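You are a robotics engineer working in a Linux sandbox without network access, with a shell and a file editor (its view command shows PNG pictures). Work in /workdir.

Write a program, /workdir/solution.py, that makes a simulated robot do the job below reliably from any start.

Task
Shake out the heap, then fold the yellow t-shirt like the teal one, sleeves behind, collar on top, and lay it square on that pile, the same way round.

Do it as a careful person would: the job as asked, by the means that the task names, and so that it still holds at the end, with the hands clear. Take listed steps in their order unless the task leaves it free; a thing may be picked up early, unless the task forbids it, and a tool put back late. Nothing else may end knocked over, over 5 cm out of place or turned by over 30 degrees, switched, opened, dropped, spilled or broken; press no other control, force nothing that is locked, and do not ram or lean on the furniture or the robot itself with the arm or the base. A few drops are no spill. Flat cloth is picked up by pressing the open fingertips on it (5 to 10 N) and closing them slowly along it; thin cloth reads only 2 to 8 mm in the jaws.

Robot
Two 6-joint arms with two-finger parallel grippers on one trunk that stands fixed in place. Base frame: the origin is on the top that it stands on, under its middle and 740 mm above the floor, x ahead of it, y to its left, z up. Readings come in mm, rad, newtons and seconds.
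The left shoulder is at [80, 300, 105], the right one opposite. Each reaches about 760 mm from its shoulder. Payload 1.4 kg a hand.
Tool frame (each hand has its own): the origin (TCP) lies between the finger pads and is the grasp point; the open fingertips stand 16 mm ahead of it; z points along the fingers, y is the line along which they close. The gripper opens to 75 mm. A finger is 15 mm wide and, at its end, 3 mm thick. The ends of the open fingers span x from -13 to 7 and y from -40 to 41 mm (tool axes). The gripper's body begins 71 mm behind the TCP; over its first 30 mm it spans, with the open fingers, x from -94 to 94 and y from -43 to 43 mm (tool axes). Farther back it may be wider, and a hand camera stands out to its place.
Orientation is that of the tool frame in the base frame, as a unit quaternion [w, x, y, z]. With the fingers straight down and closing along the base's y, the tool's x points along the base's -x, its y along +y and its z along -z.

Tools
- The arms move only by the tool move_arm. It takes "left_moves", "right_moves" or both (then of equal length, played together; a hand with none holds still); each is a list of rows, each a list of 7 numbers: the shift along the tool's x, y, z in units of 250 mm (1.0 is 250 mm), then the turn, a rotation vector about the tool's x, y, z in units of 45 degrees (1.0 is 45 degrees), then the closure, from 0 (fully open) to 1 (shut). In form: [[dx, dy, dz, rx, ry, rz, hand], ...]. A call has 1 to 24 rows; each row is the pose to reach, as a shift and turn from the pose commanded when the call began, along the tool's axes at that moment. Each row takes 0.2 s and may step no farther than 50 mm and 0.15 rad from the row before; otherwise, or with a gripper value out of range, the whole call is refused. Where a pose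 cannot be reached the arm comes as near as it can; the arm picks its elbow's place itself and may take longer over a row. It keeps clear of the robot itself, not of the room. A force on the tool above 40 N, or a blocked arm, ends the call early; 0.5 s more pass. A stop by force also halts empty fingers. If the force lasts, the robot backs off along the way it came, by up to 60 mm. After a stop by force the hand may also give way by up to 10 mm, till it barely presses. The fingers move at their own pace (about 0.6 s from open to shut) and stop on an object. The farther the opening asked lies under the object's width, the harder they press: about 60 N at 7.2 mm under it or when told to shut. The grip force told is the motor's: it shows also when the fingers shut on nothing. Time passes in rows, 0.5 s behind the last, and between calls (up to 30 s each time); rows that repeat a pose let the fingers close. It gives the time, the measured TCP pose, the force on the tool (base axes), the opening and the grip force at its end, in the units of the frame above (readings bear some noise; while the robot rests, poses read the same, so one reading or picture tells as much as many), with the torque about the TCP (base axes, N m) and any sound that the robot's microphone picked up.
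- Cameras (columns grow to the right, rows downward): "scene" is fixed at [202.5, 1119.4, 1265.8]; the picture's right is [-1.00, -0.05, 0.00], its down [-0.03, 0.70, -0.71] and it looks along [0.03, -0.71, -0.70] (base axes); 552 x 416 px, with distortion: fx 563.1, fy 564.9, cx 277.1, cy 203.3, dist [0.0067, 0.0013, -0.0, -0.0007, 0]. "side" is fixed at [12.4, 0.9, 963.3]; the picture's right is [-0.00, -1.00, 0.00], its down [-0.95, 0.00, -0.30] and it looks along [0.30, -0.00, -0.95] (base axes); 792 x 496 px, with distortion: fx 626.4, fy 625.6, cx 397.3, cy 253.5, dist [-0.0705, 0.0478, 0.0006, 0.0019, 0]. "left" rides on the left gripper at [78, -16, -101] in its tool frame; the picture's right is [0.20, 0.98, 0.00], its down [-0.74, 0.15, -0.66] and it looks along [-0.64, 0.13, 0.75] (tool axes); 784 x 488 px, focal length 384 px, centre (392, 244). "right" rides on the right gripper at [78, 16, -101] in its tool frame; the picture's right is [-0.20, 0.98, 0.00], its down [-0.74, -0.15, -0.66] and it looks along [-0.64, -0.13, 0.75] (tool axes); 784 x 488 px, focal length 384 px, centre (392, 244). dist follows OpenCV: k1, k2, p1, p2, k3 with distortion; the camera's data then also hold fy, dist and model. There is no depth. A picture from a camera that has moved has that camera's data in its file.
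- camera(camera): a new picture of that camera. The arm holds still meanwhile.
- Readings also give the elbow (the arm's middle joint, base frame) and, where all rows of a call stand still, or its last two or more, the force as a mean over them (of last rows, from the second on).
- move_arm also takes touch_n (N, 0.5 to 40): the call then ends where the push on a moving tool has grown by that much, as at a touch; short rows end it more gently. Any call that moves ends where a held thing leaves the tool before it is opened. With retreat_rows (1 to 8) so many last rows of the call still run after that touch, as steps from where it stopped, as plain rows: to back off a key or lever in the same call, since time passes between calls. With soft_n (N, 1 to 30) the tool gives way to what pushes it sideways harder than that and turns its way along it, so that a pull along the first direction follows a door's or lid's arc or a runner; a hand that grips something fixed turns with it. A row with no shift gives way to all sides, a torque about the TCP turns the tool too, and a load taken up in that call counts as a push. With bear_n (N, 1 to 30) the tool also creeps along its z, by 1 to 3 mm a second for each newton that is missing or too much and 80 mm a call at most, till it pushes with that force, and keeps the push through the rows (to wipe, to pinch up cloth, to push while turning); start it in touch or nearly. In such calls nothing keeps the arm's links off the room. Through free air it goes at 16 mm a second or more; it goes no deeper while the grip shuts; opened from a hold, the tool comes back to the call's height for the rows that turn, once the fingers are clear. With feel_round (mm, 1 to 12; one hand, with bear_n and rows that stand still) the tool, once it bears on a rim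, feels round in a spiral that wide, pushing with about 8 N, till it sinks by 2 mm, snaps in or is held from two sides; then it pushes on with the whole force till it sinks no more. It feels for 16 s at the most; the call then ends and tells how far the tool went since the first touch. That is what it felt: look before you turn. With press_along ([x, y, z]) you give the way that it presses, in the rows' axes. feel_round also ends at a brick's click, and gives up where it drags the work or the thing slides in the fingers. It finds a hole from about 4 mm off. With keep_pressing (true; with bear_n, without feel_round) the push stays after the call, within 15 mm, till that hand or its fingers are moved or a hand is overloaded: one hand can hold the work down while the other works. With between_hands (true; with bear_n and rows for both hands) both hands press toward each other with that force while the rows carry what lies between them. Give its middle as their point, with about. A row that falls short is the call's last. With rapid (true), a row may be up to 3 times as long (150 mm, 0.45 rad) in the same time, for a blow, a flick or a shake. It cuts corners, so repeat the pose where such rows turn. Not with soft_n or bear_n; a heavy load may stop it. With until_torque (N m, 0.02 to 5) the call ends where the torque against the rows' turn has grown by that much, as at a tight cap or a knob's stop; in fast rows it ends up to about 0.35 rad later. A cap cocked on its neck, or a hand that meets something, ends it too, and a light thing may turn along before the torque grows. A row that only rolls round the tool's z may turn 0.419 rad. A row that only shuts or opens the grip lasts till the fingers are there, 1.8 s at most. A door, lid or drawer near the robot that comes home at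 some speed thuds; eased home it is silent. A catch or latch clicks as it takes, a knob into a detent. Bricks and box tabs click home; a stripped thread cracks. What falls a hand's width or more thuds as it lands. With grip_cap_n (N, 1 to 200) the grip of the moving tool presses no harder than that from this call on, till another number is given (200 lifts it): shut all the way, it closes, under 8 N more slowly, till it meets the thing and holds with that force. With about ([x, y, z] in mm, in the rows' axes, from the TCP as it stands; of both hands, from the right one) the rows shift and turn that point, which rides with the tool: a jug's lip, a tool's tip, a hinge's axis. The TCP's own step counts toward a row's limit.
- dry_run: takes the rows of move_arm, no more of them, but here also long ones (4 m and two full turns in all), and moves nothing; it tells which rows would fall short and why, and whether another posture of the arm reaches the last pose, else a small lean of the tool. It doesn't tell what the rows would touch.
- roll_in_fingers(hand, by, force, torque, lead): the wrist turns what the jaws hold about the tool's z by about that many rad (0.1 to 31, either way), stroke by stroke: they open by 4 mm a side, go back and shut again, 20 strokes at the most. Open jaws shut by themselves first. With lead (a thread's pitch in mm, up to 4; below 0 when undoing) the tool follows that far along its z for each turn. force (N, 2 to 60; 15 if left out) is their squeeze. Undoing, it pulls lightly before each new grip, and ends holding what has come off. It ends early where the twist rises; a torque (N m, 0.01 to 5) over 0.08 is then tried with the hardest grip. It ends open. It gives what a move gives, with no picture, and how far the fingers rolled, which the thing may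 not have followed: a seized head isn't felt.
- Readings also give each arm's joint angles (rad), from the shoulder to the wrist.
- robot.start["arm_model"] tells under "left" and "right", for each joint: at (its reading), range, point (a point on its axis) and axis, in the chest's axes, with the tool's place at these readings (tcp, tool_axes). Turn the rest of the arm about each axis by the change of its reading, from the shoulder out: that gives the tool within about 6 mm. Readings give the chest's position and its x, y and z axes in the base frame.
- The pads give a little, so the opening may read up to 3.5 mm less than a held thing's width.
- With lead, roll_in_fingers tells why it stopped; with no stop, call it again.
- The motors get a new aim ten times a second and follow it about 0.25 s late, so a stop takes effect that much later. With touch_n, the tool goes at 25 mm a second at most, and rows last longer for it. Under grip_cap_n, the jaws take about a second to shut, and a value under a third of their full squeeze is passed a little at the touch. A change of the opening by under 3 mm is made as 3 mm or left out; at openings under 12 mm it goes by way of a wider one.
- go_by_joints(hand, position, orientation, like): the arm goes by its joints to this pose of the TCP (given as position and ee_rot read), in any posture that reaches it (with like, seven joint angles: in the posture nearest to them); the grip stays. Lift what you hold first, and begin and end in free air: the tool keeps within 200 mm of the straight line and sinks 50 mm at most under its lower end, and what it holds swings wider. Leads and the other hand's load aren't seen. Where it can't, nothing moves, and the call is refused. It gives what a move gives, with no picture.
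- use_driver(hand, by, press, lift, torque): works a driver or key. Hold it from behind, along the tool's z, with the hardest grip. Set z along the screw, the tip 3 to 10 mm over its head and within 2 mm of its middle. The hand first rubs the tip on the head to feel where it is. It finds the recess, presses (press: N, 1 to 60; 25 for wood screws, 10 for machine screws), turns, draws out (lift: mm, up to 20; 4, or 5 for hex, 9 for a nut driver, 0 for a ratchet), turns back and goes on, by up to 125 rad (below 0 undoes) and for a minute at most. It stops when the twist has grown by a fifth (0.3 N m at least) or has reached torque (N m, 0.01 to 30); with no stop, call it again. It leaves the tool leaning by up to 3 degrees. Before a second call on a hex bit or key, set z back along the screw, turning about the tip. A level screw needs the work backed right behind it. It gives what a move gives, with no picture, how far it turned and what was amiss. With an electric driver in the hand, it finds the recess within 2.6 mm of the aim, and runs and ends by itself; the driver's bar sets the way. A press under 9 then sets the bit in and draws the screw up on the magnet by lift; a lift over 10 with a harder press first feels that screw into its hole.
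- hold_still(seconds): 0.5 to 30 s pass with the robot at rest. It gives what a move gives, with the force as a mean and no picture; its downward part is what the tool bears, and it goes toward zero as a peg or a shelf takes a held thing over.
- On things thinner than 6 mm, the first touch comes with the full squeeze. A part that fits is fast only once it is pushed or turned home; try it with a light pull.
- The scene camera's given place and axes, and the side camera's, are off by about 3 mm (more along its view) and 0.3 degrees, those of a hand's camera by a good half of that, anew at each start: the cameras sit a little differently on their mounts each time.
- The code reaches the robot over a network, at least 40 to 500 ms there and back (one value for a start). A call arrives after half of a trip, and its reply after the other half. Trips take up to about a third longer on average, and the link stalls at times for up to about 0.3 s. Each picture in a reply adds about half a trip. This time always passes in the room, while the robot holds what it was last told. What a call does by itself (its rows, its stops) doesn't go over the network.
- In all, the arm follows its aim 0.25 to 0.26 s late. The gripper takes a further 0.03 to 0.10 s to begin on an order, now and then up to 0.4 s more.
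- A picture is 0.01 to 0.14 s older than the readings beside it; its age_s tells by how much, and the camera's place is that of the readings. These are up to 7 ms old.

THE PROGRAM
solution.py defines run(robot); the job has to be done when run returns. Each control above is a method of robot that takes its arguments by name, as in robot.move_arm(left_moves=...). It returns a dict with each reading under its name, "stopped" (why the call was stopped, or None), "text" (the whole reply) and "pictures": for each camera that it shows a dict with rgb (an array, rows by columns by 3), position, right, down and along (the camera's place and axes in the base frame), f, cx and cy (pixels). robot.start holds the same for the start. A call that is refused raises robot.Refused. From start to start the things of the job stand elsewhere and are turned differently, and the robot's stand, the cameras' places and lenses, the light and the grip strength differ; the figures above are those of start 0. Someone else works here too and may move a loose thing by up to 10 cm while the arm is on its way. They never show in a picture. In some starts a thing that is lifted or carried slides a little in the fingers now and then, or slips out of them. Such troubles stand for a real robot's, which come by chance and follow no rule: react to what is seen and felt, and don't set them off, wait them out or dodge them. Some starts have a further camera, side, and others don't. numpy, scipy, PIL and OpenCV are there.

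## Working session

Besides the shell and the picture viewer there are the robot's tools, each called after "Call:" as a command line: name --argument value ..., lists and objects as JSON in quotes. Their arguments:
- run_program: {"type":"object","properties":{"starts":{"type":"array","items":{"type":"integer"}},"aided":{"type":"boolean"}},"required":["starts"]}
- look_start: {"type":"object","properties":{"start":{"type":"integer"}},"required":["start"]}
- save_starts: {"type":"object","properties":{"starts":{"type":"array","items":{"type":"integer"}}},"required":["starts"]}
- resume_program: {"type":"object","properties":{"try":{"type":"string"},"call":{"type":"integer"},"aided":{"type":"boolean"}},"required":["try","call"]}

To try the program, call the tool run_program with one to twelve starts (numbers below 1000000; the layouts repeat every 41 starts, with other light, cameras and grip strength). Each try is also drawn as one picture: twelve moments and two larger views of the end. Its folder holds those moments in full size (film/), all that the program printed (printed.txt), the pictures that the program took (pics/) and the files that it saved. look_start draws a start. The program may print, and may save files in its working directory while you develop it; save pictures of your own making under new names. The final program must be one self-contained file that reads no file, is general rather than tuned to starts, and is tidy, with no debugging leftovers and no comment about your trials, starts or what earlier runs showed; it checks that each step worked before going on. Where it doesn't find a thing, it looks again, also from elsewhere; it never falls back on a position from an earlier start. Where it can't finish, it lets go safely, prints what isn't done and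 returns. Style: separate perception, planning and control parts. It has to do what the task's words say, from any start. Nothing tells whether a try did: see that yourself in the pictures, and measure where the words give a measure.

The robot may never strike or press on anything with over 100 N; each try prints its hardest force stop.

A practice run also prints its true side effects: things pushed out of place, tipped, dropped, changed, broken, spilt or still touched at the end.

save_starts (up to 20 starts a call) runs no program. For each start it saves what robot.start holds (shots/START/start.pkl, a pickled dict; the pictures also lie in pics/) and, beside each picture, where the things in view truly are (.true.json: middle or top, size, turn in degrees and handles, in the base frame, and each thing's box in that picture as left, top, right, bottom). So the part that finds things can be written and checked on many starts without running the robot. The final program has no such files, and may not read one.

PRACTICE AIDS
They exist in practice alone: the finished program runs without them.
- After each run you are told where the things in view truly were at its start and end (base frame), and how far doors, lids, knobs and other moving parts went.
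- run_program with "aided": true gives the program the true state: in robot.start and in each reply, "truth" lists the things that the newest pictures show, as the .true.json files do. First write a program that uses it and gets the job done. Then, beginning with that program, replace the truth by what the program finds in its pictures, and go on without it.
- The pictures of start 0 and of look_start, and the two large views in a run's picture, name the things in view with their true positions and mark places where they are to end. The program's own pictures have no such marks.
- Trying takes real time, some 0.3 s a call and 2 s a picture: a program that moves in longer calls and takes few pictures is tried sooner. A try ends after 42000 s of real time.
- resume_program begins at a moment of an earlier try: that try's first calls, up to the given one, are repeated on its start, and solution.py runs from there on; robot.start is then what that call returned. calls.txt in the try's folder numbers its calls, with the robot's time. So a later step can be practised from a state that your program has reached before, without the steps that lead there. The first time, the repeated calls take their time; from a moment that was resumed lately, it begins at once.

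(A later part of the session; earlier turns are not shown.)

View /workdir/tmp/a.png

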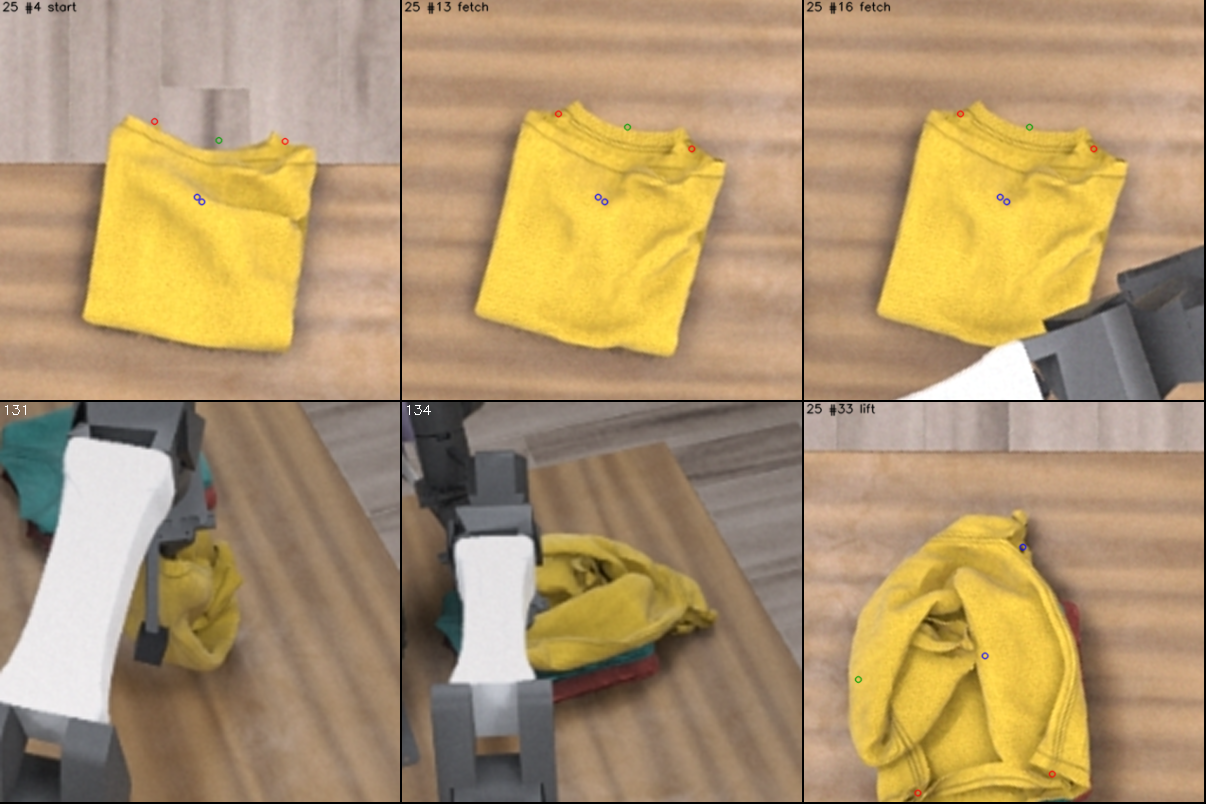

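```bash
cd /workdir; wc -l src/*.py; cat src/00_head.py src/10_vision.py
```

```text
   51 src/00_head.py
   89 src/10_vision.py
  260 src/15_shirt.py
  182 src/20_arms.py
  265 src/30_plans.py
  223 src/40_control.py
  136 src/50_job.py
 1206 total
"""Shake out a crumpled t-shirt, fold it like the ones on the pile and lay it on that pile.

Units are mm, rad and N in the robot's base frame, unless a name says otherwise.
"""
from dataclasses import dataclass, field, replace
from functools import cached_property
from itertools import groupby, product

import cv2
import numpy as np
from scipy import ndimage
from scipy.spatial import cKDTree
from scipy.spatial.transform import Rotation

cv2.setNumThreads(1)

HANDS = ("left", "right")
SIDE = {"left": 1, "right": -1}
AHEAD, LEFTWARD = np.array([1.0, 0.0]), np.array([0.0, 1.0])
TABLE_END = 530.0
PILE_HEIGHT = 42.0
deg = np.radians


class GiveUp(Exception):
    """The job can't be finished; the message tells why."""


def unit(v):
    v = np.asarray(v, float)
    return v / max(np.linalg.norm(v), 1e-9)


def heading(v):
    return float(np.arctan2(v[1], v[0]))


def direction(angle):
    return np.array([np.cos(angle), np.sin(angle)])


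def left_of(v):
    return np.array([-v[1], v[0]], float)


def wrap(angle):
    return (angle + np.pi) % (2 * np.pi) - np.pi


def at_height(xy, z):
    return np.array([xy[0], xy[1], z], float)


# ----------------------------------------------------------------------------------------------
# Perception: cameras and colours
# ----------------------------------------------------------------------------------------------

def project(picture, points):
    """Pixels of points in the base frame; those behind the camera land far outside."""
    offset = np.asarray(points, float) - picture["position"]
    depth = offset @ picture["along"]
    x, y = (offset @ picture[axis] / np.maximum(depth, 1.0) for axis in ("right", "down"))
    hidden = (depth <= 1.0) | (x * x + y * y > 2.0)
    if picture.get("dist") is not None:
        k1, k2, p1, p2, k3 = picture["dist"]
        r2 = x * x + y * y
        gain = 1 + r2 * (k1 + r2 * (k2 + r2 * k3))
        x, y = (x * gain + 2 * p1 * x * y + p2 * (r2 + 2 * x * x),
                y * gain + 2 * p2 * x * y + p1 * (r2 + 2 * y * y))
    pixels = np.stack([picture["f"] * x + picture["cx"], picture.get("fy", picture["f"]) * y + picture["cy"]], -1)
    pixels[hidden] = -1e4
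    return pixels


class Map:
    """A grid over the table as seen from above: rows run along -x and columns along -y."""

    FAR, NEAR, LEFT, RIGHT, CELL = 600.0, 0.0, 760.0, -520.0, 1.5
    SHAPE = (int((FAR - NEAR) / CELL), int((LEFT - RIGHT) / CELL))

    @classmethod
    def points(cls, cells):
        """Base x, y of (row, column) pairs."""
        return np.array([cls.FAR, cls.LEFT]) - cls.CELL * np.asarray(cells, float)

    @classmethod
    def cells(cls, points):
        return (np.array([cls.FAR, cls.LEFT]) - np.asarray(points, float)[..., :2]) / cls.CELL

    @classmethod
    def read(cls, layer, points):
        """The values of a layer of the map at these points."""
        cells = np.moveaxis(cls.cells(np.atleast_2d(points)), -1, 0)
        return ndimage.map_coordinates(layer.astype(np.float32), cells, order=1)

    @classmethod
    def grid(cls):
        return cls.points(np.moveaxis(np.indices(cls.SHAPE), 0, -1))

    @classmethod
    def draw(cls, picture, height):
        """The picture laid on the level plane at this height, and which cells it covers."""
        pixels = project(picture, np.dstack([cls.grid(), np.full(cls.SHAPE, height)])).astype(np.float32)
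        rgb = cv2.remap(picture["rgb"], pixels[..., 0], pixels[..., 1], cv2.INTER_CUBIC)
        rows, columns = picture["rgb"].shape[:2]
        return rgb, np.all((pixels >= 1) & (pixels <= [columns - 2, rows - 2]), axis=-1)


def chroma(rgb):
    """Log ratios red/green and green/blue, which hardly change with light and shade."""
    log = np.log(cv2.GaussianBlur(rgb.astype(np.float32), (0, 0), 0.8) + 4.0)
    return log[..., 0] - log[..., 1], log[..., 1] - log[..., 2]


def is_yellow(rgb):
    red, yellow = chroma(rgb)
    return (yellow - 0.6 * red > 0.46) & (red > -0.15)


def is_teal(rgb):
    red, yellow = chroma(rgb)
    return (red < -0.25) & (np.abs(yellow) < 0.35)


def is_blue(rgb):
    return chroma(rgb)[1] < -0.3


def dark_lines(rgb):
    """How strongly each cell lies on a thin dark line, such as a seam."""
    log = np.log(rgb[..., :2].astype(np.float32).sum(-1) + 4.0)
    rr, rc, cc = (ndimage.gaussian_filter(log, 1.0, order=order) for order in ((2, 0), (1, 1), (0, 2)))
    return (rr + cc) / 2 + np.hypot((rr - cc) / 2, rc)


def largest_part(mask):
    labels, count = ndimage.label(mask)
    if count == 0:
        return mask
    return labels == 1 + np.argmax(np.bincount(labels.ravel())[1:])
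```

```bash
cd /workdir; cat src/15_shirt.py
```

```text
# ----------------------------------------------------------------------------------------------
# Perception: outlines and the shirt's pattern
# ----------------------------------------------------------------------------------------------

@dataclass
class Outline:
    """Evenly spaced points of a rim, with their outward normals."""

    points: np.ndarray
    normals: np.ndarray

    @classmethod
    def of_polygon(cls, polygon, spacing=4.0):
        polygon = np.asarray(polygon, float)
        if cv2.contourArea(polygon.astype(np.float32), True) < 0:
            polygon = polygon[::-1]
        closed = np.vstack([polygon, polygon[:1]])
        way = np.r_[0, np.cumsum(np.linalg.norm(np.diff(closed, axis=0), axis=1))]
        points = np.stack([np.interp(np.arange(0, way[-1], spacing), way, closed[:, k]) for k in range(2)], -1)
        along = np.roll(points, -2, 0) - np.roll(points, 2, 0)
        return cls(points, along[:, ::-1] * [1, -1] / np.maximum(np.linalg.norm(along, axis=1, keepdims=True), 1e-6))

    @classmethod
    def of_half(cls, half):
        """The outline that is made of this half and its mirror image."""
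        return cls.of_polygon(np.vstack([half, np.array(half)[::-1] * [1, -1]]))

    @classmethod
    def of_mask(cls, mask):
        contours = cv2.findContours(mask.astype(np.uint8), cv2.RETR_EXTERNAL, cv2.CHAIN_APPROX_NONE)[0]
        cells = max(contours, key=len)[:, 0, ::-1].astype(float)
        return cls.of_polygon(Map.points(ndimage.gaussian_filter1d(cells, 1.5, axis=0, mode="wrap")))

    def where(self, test):
        """The part whose two coordinates pass the test."""
        chosen = test(*self.points.T)
        return Outline(self.points[chosen], self.normals[chosen])


class Cut:
    """The flat shirt's pattern: u runs from the hem's middle to the collar, v to the left."""

    HALF_WIDTH, LENGTH, HEM_SEAM = 160.0, 436.0, 15.0
    FOLDED_LENGTH, FOLDED_WIDTH = 229.0, 189.0
    HEM_CORNER, ARMPIT, SHOULDER = (0.0, HALF_WIDTH), (257.0, HALF_WIDTH), (401.0, 134.0)
    CUFF_LOW, CUFF_TOP = (247.0, 199.0), (331.0, 248.0)
    NECK = [(429.0, 60.0), (LENGTH, 52.0), (426.0, 37.0)]
    WHOLE = Outline.of_half([HEM_CORNER, ARMPIT, CUFF_LOW, CUFF_TOP, (368.0, 198.0), SHOULDER, *NECK])
    HEM = WHOLE.where(lambda u, v: u < 130)
    TOP = WHOLE.where(lambda u, v: u > 240)
    BODY = WHOLE.where(lambda u, v: (u < 235) | (np.abs(v) < 140))
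    FOLDED = Outline.of_half([(LENGTH - FOLDED_LENGTH, FOLDED_WIDTH / 2), (414.0, FOLDED_WIDTH / 2), *NECK])


@dataclass
class Placing:
    """Where the pattern lies: a point (u, v) of it is at origin + axes @ (u, v)."""

    origin: np.ndarray
    axes: np.ndarray
    score: float = 0.0

    def at(self, point, side=1):
        return self.origin + (np.asarray(point, float) * [1, side]) @ self.axes.T

    @property
    def up(self):
        return unit(self.axes[:, 0])

    @property
    def across(self):
        return left_of(self.up)


class Matcher:
    """Fits parts of the pattern to a rim."""

    NORMAL_WEIGHT = 14.0

    def __init__(self, rim):
        self.rim = rim
        self.tree = cKDTree(np.c_[rim.points, self.NORMAL_WEIGHT * rim.normals])

    def fit(self, part, stiffness=3.0):
        fits = [self.refine(guess, part, stiffness) for guess in self._guesses(part)]
        return max(fits, key=lambda placing: placing.score)

    def _guesses(self, part, cell=12.0, count=8):
        """Pairs of rim points that face the same way vote for where the pattern lies."""
        points, normals = part.points[::2], part.normals[::2]
        middle, found = points.mean(0), []
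        for angle in np.radians(np.arange(0, 360, 6)):
            turn = np.array([direction(angle), left_of(direction(angle))]).T
            ours, theirs = np.nonzero(normals @ turn.T @ self.rim.normals.T > 0.94)
            if len(ours) == 0:
                continue
            cells = np.round((self.rim.points[theirs] - (points[ours] - middle) @ turn.T) / cell).astype(int)
            low = cells.min(0)
            votes = np.zeros(np.ptp(cells, axis=0) + 1)
            np.add.at(votes, tuple((cells - low).T), 1)
            votes = ndimage.gaussian_filter(votes, 0.7, mode="constant")
            best = np.unravel_index(np.argmax(votes), votes.shape)
            found.append(Placing((best + low) * cell - turn @ middle, turn, votes[best]))
        return sorted(found, key=lambda placing: -placing.score)[:count]

    def misses(self, placing, part):
        """For each point of the part: how far off the rim is, and which point of it is nearest."""
        return self.tree.query(np.c_[placing.at(part.points), self.NORMAL_WEIGHT * part.normals @ placing.axes.T])

    def refine(self, placing, part, stiffness=3.0):
        """Slide, turn and slightly shear the pattern till the part lies on the rim."""
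        middle = part.points.mean(0)
        spread = (part.points - middle) / 100.0
        values = np.r_[placing.at(middle), 100.0 * placing.axes.ravel()]
        rigid = np.vstack([0.3 * np.eye(6), stiffness * np.array([[0, 0, 1, 0, 0, -1], [0, 0, 0, 1, 1, 0]]) / 2 ** 0.5])
        for reach in (20, 20, 14, 14, 10, 10, 7, 7):
            misses, nearest = self.misses(placing, part)
            normals, targets = self.rim.normals[nearest], self.rim.points[nearest]
            weights = 1 / (1 + (misses / reach) ** 4)
            terms = np.c_[normals, normals[:, :1] * spread, normals[:, 1:] * spread] * weights[:, None]
            cos, sin = unit([values[2] + values[5], values[4] - values[3]])
            scale = stiffness * np.array([0, 0, cos, -sin, sin, cos]) / 2 ** 0.5
            values = np.linalg.lstsq(
                np.vstack([terms, rigid, scale]),
                np.r_[np.sum(normals * targets, 1) * weights, 0.3 * values, 0, 0, 100.0 * stiffness * 2 ** 0.5],
                rcond=None)[0]
            axes = values[2:].reshape(2, 2) / 100.0
            placing = Placing(values[:2] - axes @ middle, axes)
        return replace(placing, score=float(np.mean(self.misses(placing, part)[0] < 9.0)))


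@dataclass
class Box:
    """The rectangle of a folded shirt; `up` points to its collar."""

    middle: np.ndarray
    up: np.ndarray
    length: float
    width: float
    overhang: float = 0.0

    @property
    def across(self):
        return left_of(self.up)

    def at(self, along, across=0.0):
        return self.middle + along * self.up + across * self.across

    def offsets(self, other):
        """How far the middles of this box's four edges lie from the other's, across those edges."""
        shift = self.middle - other.middle
        return np.array([shift @ axis + sign * (ours - theirs) / 2 for sign in (1, -1) for axis, ours, theirs in
                         ((other.up, self.length, other.length), (other.across, self.width, other.width))])


# ----------------------------------------------------------------------------------------------
# Perception: the cloth on the table
# ----------------------------------------------------------------------------------------------

class Cloth:
    """A shirt of one colour as one or more pictures show it, taken to lie at one height."""

    LEAST_AREA = 4000.0

    def __init__(self, pictures, colour, height):
        self.colour, self.height = colour, height
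        views = [Map.draw(picture, height) for picture in pictures]
        self.rgb = views[-1][0]
        self.seen = np.any([seen for _, seen in views], axis=0)
        coloured = np.any([colour(rgb) & seen for rgb, seen in views], axis=0)
        self.mask = ndimage.binary_fill_holes(largest_part(ndimage.binary_opening(coloured, iterations=2)))
        self.points = Map.points(np.argwhere(self.mask))
        self.area = len(self.points) * Map.CELL ** 2

    @property
    def found(self):
        return self.area > self.LEAST_AREA

    @cached_property
    def rim(self):
        """The outline, without the stretches where the pictures end."""
        inside = ndimage.binary_erosion(self.seen, iterations=4, border_value=1)
        return Outline.of_mask(self.mask).where(lambda x, y: Map.read(inside, np.c_[x, y]) > 0.5)

    @cached_property
    def matcher(self):
        return Matcher(self.rim)

    def has_moved(self, picture):
        """Whether a later picture shows this cloth where it was not; hidden parts don't count."""
        rgb, seen = Map.draw(picture, self.height)
        away = ndimage.distance_transform_edt(~self.mask) * Map.CELL
        fresh = self.colour(rgb) & seen & (away > 10) & (away < 110) & (Map.grid()[..., 0] < TABLE_END)
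        return ndimage.binary_opening(fresh, iterations=2).sum() * Map.CELL ** 2 > 600

    def covers(self, points):
        return Map.read(self.mask, points) > 0.5

    def shows_print(self):
        return (is_blue(self.rgb) & self.mask).sum() * Map.CELL ** 2 > 700

    def shows_hem(self, placing):
        """Whether the hem's seam runs along the pattern's hem; a folded edge has none."""
        v, u = np.meshgrid(np.linspace(-125, 125, 50), np.arange(Cut.HEM_SEAM - 8, Cut.HEM_SEAM + 20, 1.0))
        lines = dark_lines(self.rgb)
        near, plain = (Map.read(lines, placing.at(np.dstack([u + shift, v]))).reshape(len(u), 10, 5).mean(2).max(0)
                       for shift in (0, 50))
        return np.mean(near > 1.8 * np.median(plain)) > 0.75

    def inward(self, point, radius=35.0):
        """The way into the cloth from a point of its rim."""
        distances = np.linalg.norm(self.points - point, axis=1)
        return unit(self.points[distances < distances.min() + radius].mean(0) - point)

    def edge(self, near, inward):
        """Where a line through a place near the rim enters the cloth."""
        probe = near + np.arange(-40.0, 60.0)[:, None] * inward
        return probe[np.argmax(self.covers(probe))]

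    def outermost(self, near, outward, radius=50.0):
        """Of the rim's points near a place, the one that lies farthest out."""
        distances = np.linalg.norm(self.rim.points - near, axis=1)
        points = self.rim.points[distances < distances.min() + radius]
        return points[np.argmax(points @ outward)]

    def corners(self):
        """The rim's corners, the sharpest first."""
        fill = Map.read(ndimage.gaussian_filter(self.mask.astype(np.float32), 22.0 / Map.CELL), self.rim.points)
        corners = []
        for point in self.rim.points[np.argsort(fill)][:len(fill) // 2]:
            if all(np.linalg.norm(point - other) > 70 for other in corners):
                corners.append(point)
        return corners

    def ends(self):
        """The two points that lie farthest apart."""
        gaps = np.linalg.norm(self.rim.points[:, None] - self.rim.points, axis=-1)
        return self.rim.points[list(np.unravel_index(np.argmax(gaps), gaps.shape))]

    def box(self, up):
        """The rectangle round the cloth whose length runs about along `up`."""
        for reach in (0.5, 0.3):
            angles = wrap(4 * (np.arctan2(*self.rim.normals.T[::-1]) - heading(up))) / 4
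            up = direction(heading(up) + np.median(angles[np.abs(angles) < reach]))
        edges, overhangs = [], []
        for outward, share in ((up, 95), (-up, 70), (left_of(up), 70), (-left_of(up), 70)):
            reaches = self.rim.points @ outward
            facing = (self.rim.normals @ outward > 0.7) & (reaches > np.median(self.points @ outward))
            edges.append(np.percentile(reaches[facing], share) if facing.any() else reaches.max())
            overhangs.append(reaches.max() - edges[-1])
        middle = (up * (edges[0] - edges[1]) + left_of(up) * (edges[2] - edges[3])) / 2
        return Box(middle, up, edges[0] + edges[1], edges[2] + edges[3], max(overhangs))

    def folded_box(self):
        """The rectangle of a neatly folded shirt, its collar found by the neck's notch; None if it isn't one."""
        placing = self.matcher.fit(Cut.FOLDED, stiffness=12.0)
        middle = placing.at((Cut.LENGTH - Cut.FOLDED_LENGTH / 2, 0))
        return Box(middle, placing.up, Cut.FOLDED_LENGTH, Cut.FOLDED_WIDTH) if placing.score > 0.45 else None
```

```bash
cd /workdir; cat src/20_arms.py src/40_control.py
```

```text
# ----------------------------------------------------------------------------------------------
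# Planning: the arms' kinematics
# ----------------------------------------------------------------------------------------------

OPEN, SHUT = 0.0, 1.0
FULL_GAP = 75.0
TIP_AHEAD = 16.0


def grip_for(gap):
    return float(np.clip(1 - gap / FULL_GAP, OPEN, SHUT))


def tool_axes(yaw, lean=0.0, toward=None):
    """Fingers down and closing across `yaw`; then their tips lean toward a heading (`yaw` if none)."""
    hinge = -left_of(direction(yaw if toward is None else toward))
    return turned(Rotation.from_euler("ZY", [yaw, np.pi]).as_matrix(), lean * at_height(hinge, 0.0))


def fingertip_drop(axes, gap):
    """How far the lowest corner of the fingertips lies under the TCP."""
    return float(np.abs(axes[2, :2]) @ [8.0, gap / 2] - TIP_AHEAD * axes[2, 2])


def yaw_of(axes):
    """The yaw that the tool has once it is stood upright."""
    hinge = np.cross(axes[:, 2], [0.0, 0.0, -1.0])
    upright = turned(axes, unit(hinge) * np.arctan2(np.linalg.norm(hinge), -axes[2, 2]))
    return heading(-upright[:, 0])


def turn_between(a, b):
    """The rotation vector that takes the axes a to the axes b, in the base frame."""
    return Rotation.from_matrix(b @ a.T).as_rotvec()


def turned(axes, rotvec):
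    return Rotation.from_rotvec(rotvec).as_matrix() @ axes


@dataclass
class Pose:
    position: np.ndarray
    axes: np.ndarray
    grip: float = OPEN

    def moved(self, shift):
        return replace(self, position=self.position + np.asarray(shift, float))


@dataclass
class Grasp:
    """A pose on the surface under the cloth, the way into the cloth, the yaw, and the yaw that would suit best."""

    pose: Pose
    inward: np.ndarray
    yaw: float = 0.0
    ideal_yaw: float = 0.0


@dataclass
class Waypoint:
    """Poses for one hand or both, and how to get there: in rows of `step` mm, or in so many rows."""

    poses: dict
    step: float = 48.0
    rows: int = 0
    swing: bool = False
    rapid: bool = False


class Arm:
    """The kinematics of one arm, from the model that the robot gives."""

    JOINTS = [0, 1, 3, 4, 5, 6]
    LIMIT_MARGIN = np.array([0.1, 0.1, 0.1, 0.05, 0.3, 0.06])
    STRAIGHTEST_ELBOW = 0.62
    WIDEST_ROLL = deg(112)

    def __init__(self, model, chest):
        self.rest = np.array(model["at"])[self.JOINTS]
        limits = np.array(model["range"])[self.JOINTS]
        self.low, self.high = limits[:, 0] + self.LIMIT_MARGIN, limits[:, 1] - self.LIMIT_MARGIN
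        self.low[2] = self.STRAIGHTEST_ELBOW
        self.points = np.array(model["point"])[self.JOINTS] + chest
        self.axes = np.array([unit(a) for a in np.array(model["axis"])[self.JOINTS]])
        self.cross = [np.cross(np.eye(3), a) for a in self.axes]
        self.tcp = np.array(model["tcp"]) + chest
        self.tool = Rotation.from_matrix(np.array(model["tool_axes"]).T).as_matrix()
        self.foot = self.points[0, :2]

    def forward(self, joints):
        """The TCP, the tool's axes, and a point and the axis of each joint."""
        rot, shift, points, axes = np.eye(3), np.zeros(3), [], []
        for point, axis, k, angle in zip(self.points, self.axes, self.cross, joints - self.rest):
            points.append(rot @ point + shift)
            axes.append(rot @ axis)
            step = np.eye(3) + np.sin(angle) * k + (1 - np.cos(angle)) * k @ k
            shift = shift + rot @ (point - step @ point)
            rot = rot @ step
        return rot @ self.tcp + shift, rot @ self.tool, np.array(points), np.array(axes)

    def nearest(self, pose, seed=None):
        """The reachable pose nearest to this one; the position counts before the turn.

        Gives its joints, the pose, and by how much (mm, rad) it falls short.
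        """
        joints, weight = np.clip(self._seed(pose) if seed is None else seed, self.low, self.high), 20.0
        for _ in range(40):
            tcp, tool, points, axes = self.forward(joints)
            error = np.r_[pose.position - tcp, weight * turn_between(tool, pose.axes)]
            jacobian = np.r_[np.cross(axes, tcp - points).T, weight * axes.T]
            free = np.ones(6, bool)
            while True:
                j = jacobian * free
                step = np.linalg.solve(j.T @ j + 40 * np.eye(6), j.T @ error)
                blocked = free & (((joints <= self.low) & (step < 0)) | ((joints >= self.high) & (step > 0)))
                if not blocked.any():
                    break
                free &= ~blocked
            size = np.abs(step).max()
            if size < 1e-3:
                break
            joints = np.clip(joints + step * min(1.0, 0.3 / size), self.low, self.high)
        short = np.linalg.norm(error[:3]), np.linalg.norm(error[3:]) / weight
        if short[0] > 1.0 or short[1] > 0.005:
            pose = Pose(tcp if short[0] > 1.0 else pose.position, tool, pose.grip)
        return joints, pose, short

    def _seed(self, pose):
        """A posture with the arm swung toward the pose and the hand rolled toward it."""
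        seed = self.rest.copy()
        bearing = self.bearing(pose.position)
        seed[0] += self.axes[0, 2] * bearing
        seed[5] += self.axes[5, 2] * wrap(yaw_of(pose.axes) - bearing)
        return seed

    def bearing(self, point):
        return heading(np.asarray(point[:2]) - self.foot)

    def distance(self, point):
        return float(np.linalg.norm(np.asarray(point[:2]) - self.foot))

    def reaches(self, pose):
        shift, turn = self.nearest(pose)[2]
        return shift < 1.5 and turn < 0.02

    def stance(self, position, yaw, grip=SHUT, least_lean=0.0):
        """The most upright pose there: the tool leans outward when far or high, inward near the arm's foot."""
        bearing = self.bearing(position)
        yaw = bearing + np.clip(yaw - bearing, -self.WIDEST_ROLL, self.WIDEST_ROLL)
        least = least_lean - 28.0 * np.clip((175.0 - self.distance(position)) / 70.0, 0.0, 1.0)
        for lean in np.arange(least, 101.0, 5.0):
            pose = Pose(np.array(position, float), tool_axes(yaw, deg(lean), bearing), grip)
            if self.reaches(pose):
                break
        return pose

    def grasp(self, point, inward, later=(), tilt=0.0, floor=0.0):
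        """The best way to pinch at a point with jaws that close along `inward`, or None.

        The hand tilts by up to `tilt`, so that the outer finger is the lower one and gets under the cloth's edge.
        `later` holds the (place, turn) pairs that the hand has to get to afterwards.
        """
        bearing, line, options = self.bearing(point), heading(left_of(inward)), []
        for ideal in (bearing + wrap(line - bearing), bearing + wrap(line + np.pi - bearing)):
            twist = max([0.0] + [abs(ideal + turn - self.bearing(place)) - self.WIDEST_ROLL for place, turn in later])
            for skew, lean, slope in product(deg(np.arange(-60, 61, 7.5)), deg([0, 10, 20, 28, 35]),
                                             np.arange(tilt, -0.01, -deg(6))):
                roll = ideal + skew - bearing
                camera_on_foot = self.distance(point) < 175 and abs(roll) < deg(45)
                if abs(roll) <= self.WIDEST_ROLL and not camera_on_foot:
                    cost = abs(skew) + 0.5 * lean + 0.1 * abs(roll) + 0.7 * twist + 1.5 * (tilt - slope)
                    options.append((cost, ideal + skew, lean * np.sign(np.cos(roll)), slope, ideal))
        for _, yaw, lean, slope, ideal in sorted(options)[:400]:
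            hinge = direction(yaw) * np.sign(left_of(direction(yaw)) @ inward)
            pose = Pose(at_height(point, floor), turned(tool_axes(yaw, lean), slope * at_height(hinge, 0.0)))
            if all(self.reaches(pose.moved([0, 0, z])) for z in (40, 10)):
                return Grasp(pose, inward, yaw, ideal)
        return None


# ----------------------------------------------------------------------------------------------
# Control: moves
# ----------------------------------------------------------------------------------------------

class Line:
    """A move of the TCP, straight or swinging round the arm's foot; the tool turns as the joints would take it."""

    def __init__(self, arm, start, goal, swing=False):
        self.arm, self.start, self.swing = arm, start, swing
        self.first, reached, _ = arm.nearest(start)
        self.last, self.goal, _ = arm.nearest(goal)
        self.offset = turn_between(reached.axes, start.axes)
        self.length = np.linalg.norm(self.goal.position - start.position)
        self.turn = np.linalg.norm(turn_between(start.axes, self.goal.axes))

    def at(self, part):
        if part >= 1:
            return self.goal
        ends, weights = (self.start.position, self.goal.position), (1 - part, part)
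        position = np.dot(weights, ends)
        if self.swing:
            distance = np.dot(weights, [self.arm.distance(end) for end in ends])
            position[:2] = self.arm.foot + distance * direction(np.dot(weights, [self.arm.bearing(end) for end in ends]))
        joints = np.dot(weights, (self.first, self.last))
        wanted = Pose(position, self.arm.forward(joints)[1], np.dot(weights, (self.start.grip, self.goal.grip)))
        pose = self.arm.nearest(wanted, joints)[1]
        return replace(pose, axes=turned(pose.axes, (1 - part) * self.offset))


class Body:
    """Both arms: keeps the commanded poses and turns paths in the base frame into rows."""

    ROWS_A_CALL = 24

    def __init__(self, robot):
        self.robot = robot
        self.reading = robot.start
        chest = np.array(robot.start["chest position"])
        self.arms = {hand: Arm(robot.start["arm_model"][hand], chest) for hand in HANDS}
        self.pose, self.exact = {}, {}
        for hand in HANDS:
            self._take_measured_pose(hand)

    def gap(self, hand):
        return self.reading[hand + "_finger_gap"]

    def position(self, hand):
        return np.array(self.reading[hand + "_position"], float)

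    def squeezes(self, hand):
        return self.reading[hand + "_finger_force"] > 8

    def holds(self, hand):
        return self.pose[hand].grip == SHUT and self.gap(hand) > 0.6

    def picture(self, camera):
        return self.robot.camera(camera=camera)["pictures"][camera]

    def _take_measured_pose(self, hand):
        w, x, y, z = self.reading[hand + "_ee_rot"]
        grip = SHUT if self.squeezes(hand) else grip_for(self.gap(hand))
        self.pose[hand] = Pose(self.position(hand), Rotation.from_quat([x, y, z, w]).as_matrix(), grip)
        self.exact[hand] = False

    def jump(self, hand, pose):
        """Go through free air by the joints; this also makes the commanded pose known exactly."""
        joints, pose, _ = self.arms[hand].nearest(pose)
        x, y, z, w = Rotation.from_matrix(pose.axes).as_quat()
        self.reading = self.robot.go_by_joints(
            hand=hand, position=pose.position.tolist(), orientation=[w, x, y, z],
            like=np.insert(joints, 2, 0.0).tolist())
        if self.reading["stopped"]:
            self._take_measured_pose(hand)
        else:
            self.pose[hand], self.exact[hand] = replace(pose, grip=self.pose[hand].grip), True

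    def move(self, waypoints):
        """Go through the waypoints. Returns False if the move ended early."""
        for rapid, group in groupby(waypoints, key=lambda waypoint: waypoint.rapid):
            rows = self._rows(list(group), rapid)
            while rows:
                count = self._rows_in_call(rows)
                if not self._play(rows[:count], rapid):
                    return False
                rows = rows[count:]
        return True

    def _rows(self, waypoints, rapid):
        hands = [hand for hand in HANDS if any(hand in waypoint.poses for waypoint in waypoints)]
        longest, widest = (148.0, 0.42) if rapid else (49.0, 0.14)
        rows, now = [], dict(self.pose)
        for waypoint in waypoints:
            lines = {h: Line(self.arms[h], now[h], waypoint.poses.get(h, now[h]), waypoint.swing) for h in hands}
            length = max(line.length for line in lines.values())
            count = int(np.ceil(max(waypoint.rows or length / waypoint.step, length / longest,
                                    max(line.turn for line in lines.values()) / widest, 1)))
            while True:
                part = [{h: line.at((k + 1) / count) for h, line in lines.items()} for k in range(count)]
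                excess = max(max(np.linalg.norm(turn_between(a[h].axes, b[h].axes)) / widest,
                                 np.linalg.norm(a[h].position - b[h].position) / longest)
                             for a, b in zip([now] + part, part) for h in hands)
                if excess <= 1:
                    break
                if count > 100:
                    raise GiveUp("an arm finds no smooth way to its next place")
                count = max(count + 1, int(count * min(excess, 2.0)))
            rows += part
            now.update(part[-1])
        return rows

    def _rows_in_call(self, rows):
        """A call takes a limited number of rows, and well under half a turn in all."""
        for count, row in enumerate(rows[:self.ROWS_A_CALL]):
            if any(np.linalg.norm(turn_between(self.pose[h].axes, pose.axes)) > 2.0 for h, pose in row.items()):
                return count
        return self.ROWS_A_CALL

    def _moves(self, rows):
        moves = {}
        for hand in rows[0]:
            start = self.pose[hand]
            moves[hand + "_moves"] = [
                np.r_[start.axes.T @ (row[hand].position - start.position) / 250.0,
                      start.axes.T @ turn_between(start.axes, row[hand].axes) / (np.pi / 4),
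                      np.clip(row[hand].grip, OPEN, SHUT)].tolist() for row in rows]
        return moves

    def _play(self, rows, rapid):
        self.reading = self.robot.move_arm(**self._moves(rows), **({"rapid": True} if rapid else {}))
        astray = any(np.linalg.norm(self.position(h) - pose.position) > 40 for h, pose in rows[-1].items())
        if self.reading["stopped"] or "out of reach" in self.reading["text"] or astray:
            for hand in rows[0]:
                self._take_measured_pose(hand)
            return False
        self.pose.update(rows[-1])
        return True


# ----------------------------------------------------------------------------------------------
# Control: handling cloth
# ----------------------------------------------------------------------------------------------

class Hands:
    """Carries out plans: goes there, pinches, follows the path and lets go."""

    def __init__(self, body):
        self.body = body

    def _resting(self, hand):
        pose = Pose(np.array([190.0, SIDE[hand] * 540.0, 230.0]), tool_axes(SIDE[hand] * deg(62), deg(30)))
        return replace(pose, grip=self.body.pose[hand].grip)

    def park(self):
        """Take both arms out of the view onto the middle of the table."""
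        poses = {hand: self._resting(hand) for hand in HANDS}
        self.body.move([Waypoint(poses, swing=True)])
        for hand in HANDS:
            if not self.body.exact[hand]:
                self.body.jump(hand, poses[hand])

    def uncover_pile(self):
        """Swing the left arm over the middle of the table, out of the view onto the pile."""
        pose = Pose(np.array([215.0, -110.0, 200.0]), tool_axes(deg(-69), deg(35)), self.body.pose["left"].grip)
        self.body.move([Waypoint({"left": pose, "right": self._resting("right")}, swing=True)])

    def hover(self, plan):
        """Bring the open hands above their grasps."""
        grip = grip_for(plan.bite)
        way = [replace(w, poses={h: replace(pose, grip=grip) for h, pose in w.poses.items()}) for w in plan.approach]
        above = {h: replace(grasp.pose.moved([0, 0, plan.hover]), grip=grip) for h, grasp in plan.grasps.items()}
        return self.body.move(way + [Waypoint(above, swing=not way)])

    def pinch(self, plan):
        """Pinch the cloth; a hand that gets too little of it tries again, harder and farther in."""
        empty = list(plan.grasps)
        for attempt in range(3):
            if not self.body.move(self._pinch_way(plan, empty, attempt)):
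                return False
            empty = [hand for hand in plan.grasps if self.body.gap(hand) < plan.least_gap]
            if not empty:
                return True
        return False

    def _pinch_way(self, plan, hands, attempt):
        """Press the open fingertips on the cloth, close them slowly and lift a little."""
        def at(height, closed, drawn, rows=1):
            gap, poses = plan.bite * (1 - closed), {}
            for hand in hands:
                pose, inward = plan.grasps[hand].pose, plan.grasps[hand].inward
                depth = 3.0 + 0.028 * self.body.arms[hand].distance(pose.position) + 4.0 * attempt
                shift = at_height((7.0 * attempt + drawn * plan.draw) * inward, fingertip_drop(pose.axes, gap) - depth)
                poses[hand] = replace(pose.moved(shift + [0, 0, height]), grip=grip_for(gap))
            return Waypoint(poses, rows=rows)

        return [at(34, 0, 0, 3), at(0, 0, 0, 2), at(-2, 0, 0.15), at(0, 0.3, 0.45),
                at(-2, 0.6, 0.8), at(0, 1, 1), at(0, 1, 1), at(3, 1, 1), at(7, 1, 1), at(25, 1, 1)]

    def follow(self, plan, path):
        """Go along a path; if the cloth is lost on the way, take what is still held back to where it lay."""
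        if self.body.move(path) and all(self.body.holds(hand) for hand in plan.grasps):
            return True
        if any(self.body.holds(hand) for hand in plan.grasps):
            self.body.move([Waypoint({h: replace(grasp.pose.moved([0, 0, 45]), grip=SHUT)
                                      for h, grasp in plan.grasps.items()}, swing=True)])
        return False

    def let_go(self, away):
        """Open a little and draw the fingers off the cloth, each hand by its shift; then open and rise."""
        def at(part, height, rows, extra=0.0):
            return Waypoint({h: replace(start[h].moved(at_height(part * np.asarray(shift), height)),
                                        grip=grip_for(gaps[h] + extra)) for h, shift in away.items()}, rows=rows)

        start, gaps = dict(self.body.pose), {h: self.body.gap(h) + 13.0 for h in away}
        if not self.body.move([at(0.1, 0, 1), at(0.2, 0, 1), at(1, 4, 3), at(1, 30, 1, 8), at(1, 75, 1, 16)]):
            self.rise(away)

    def rise(self, hands):
        """Open and go straight up."""
        for height in (4.0, 70.0):
            self.body.move([Waypoint({h: replace(self.body.pose[h].moved([0, 0, height]), grip=grip_for(45.0))
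                                      for h in hands}, rows=3)])
```

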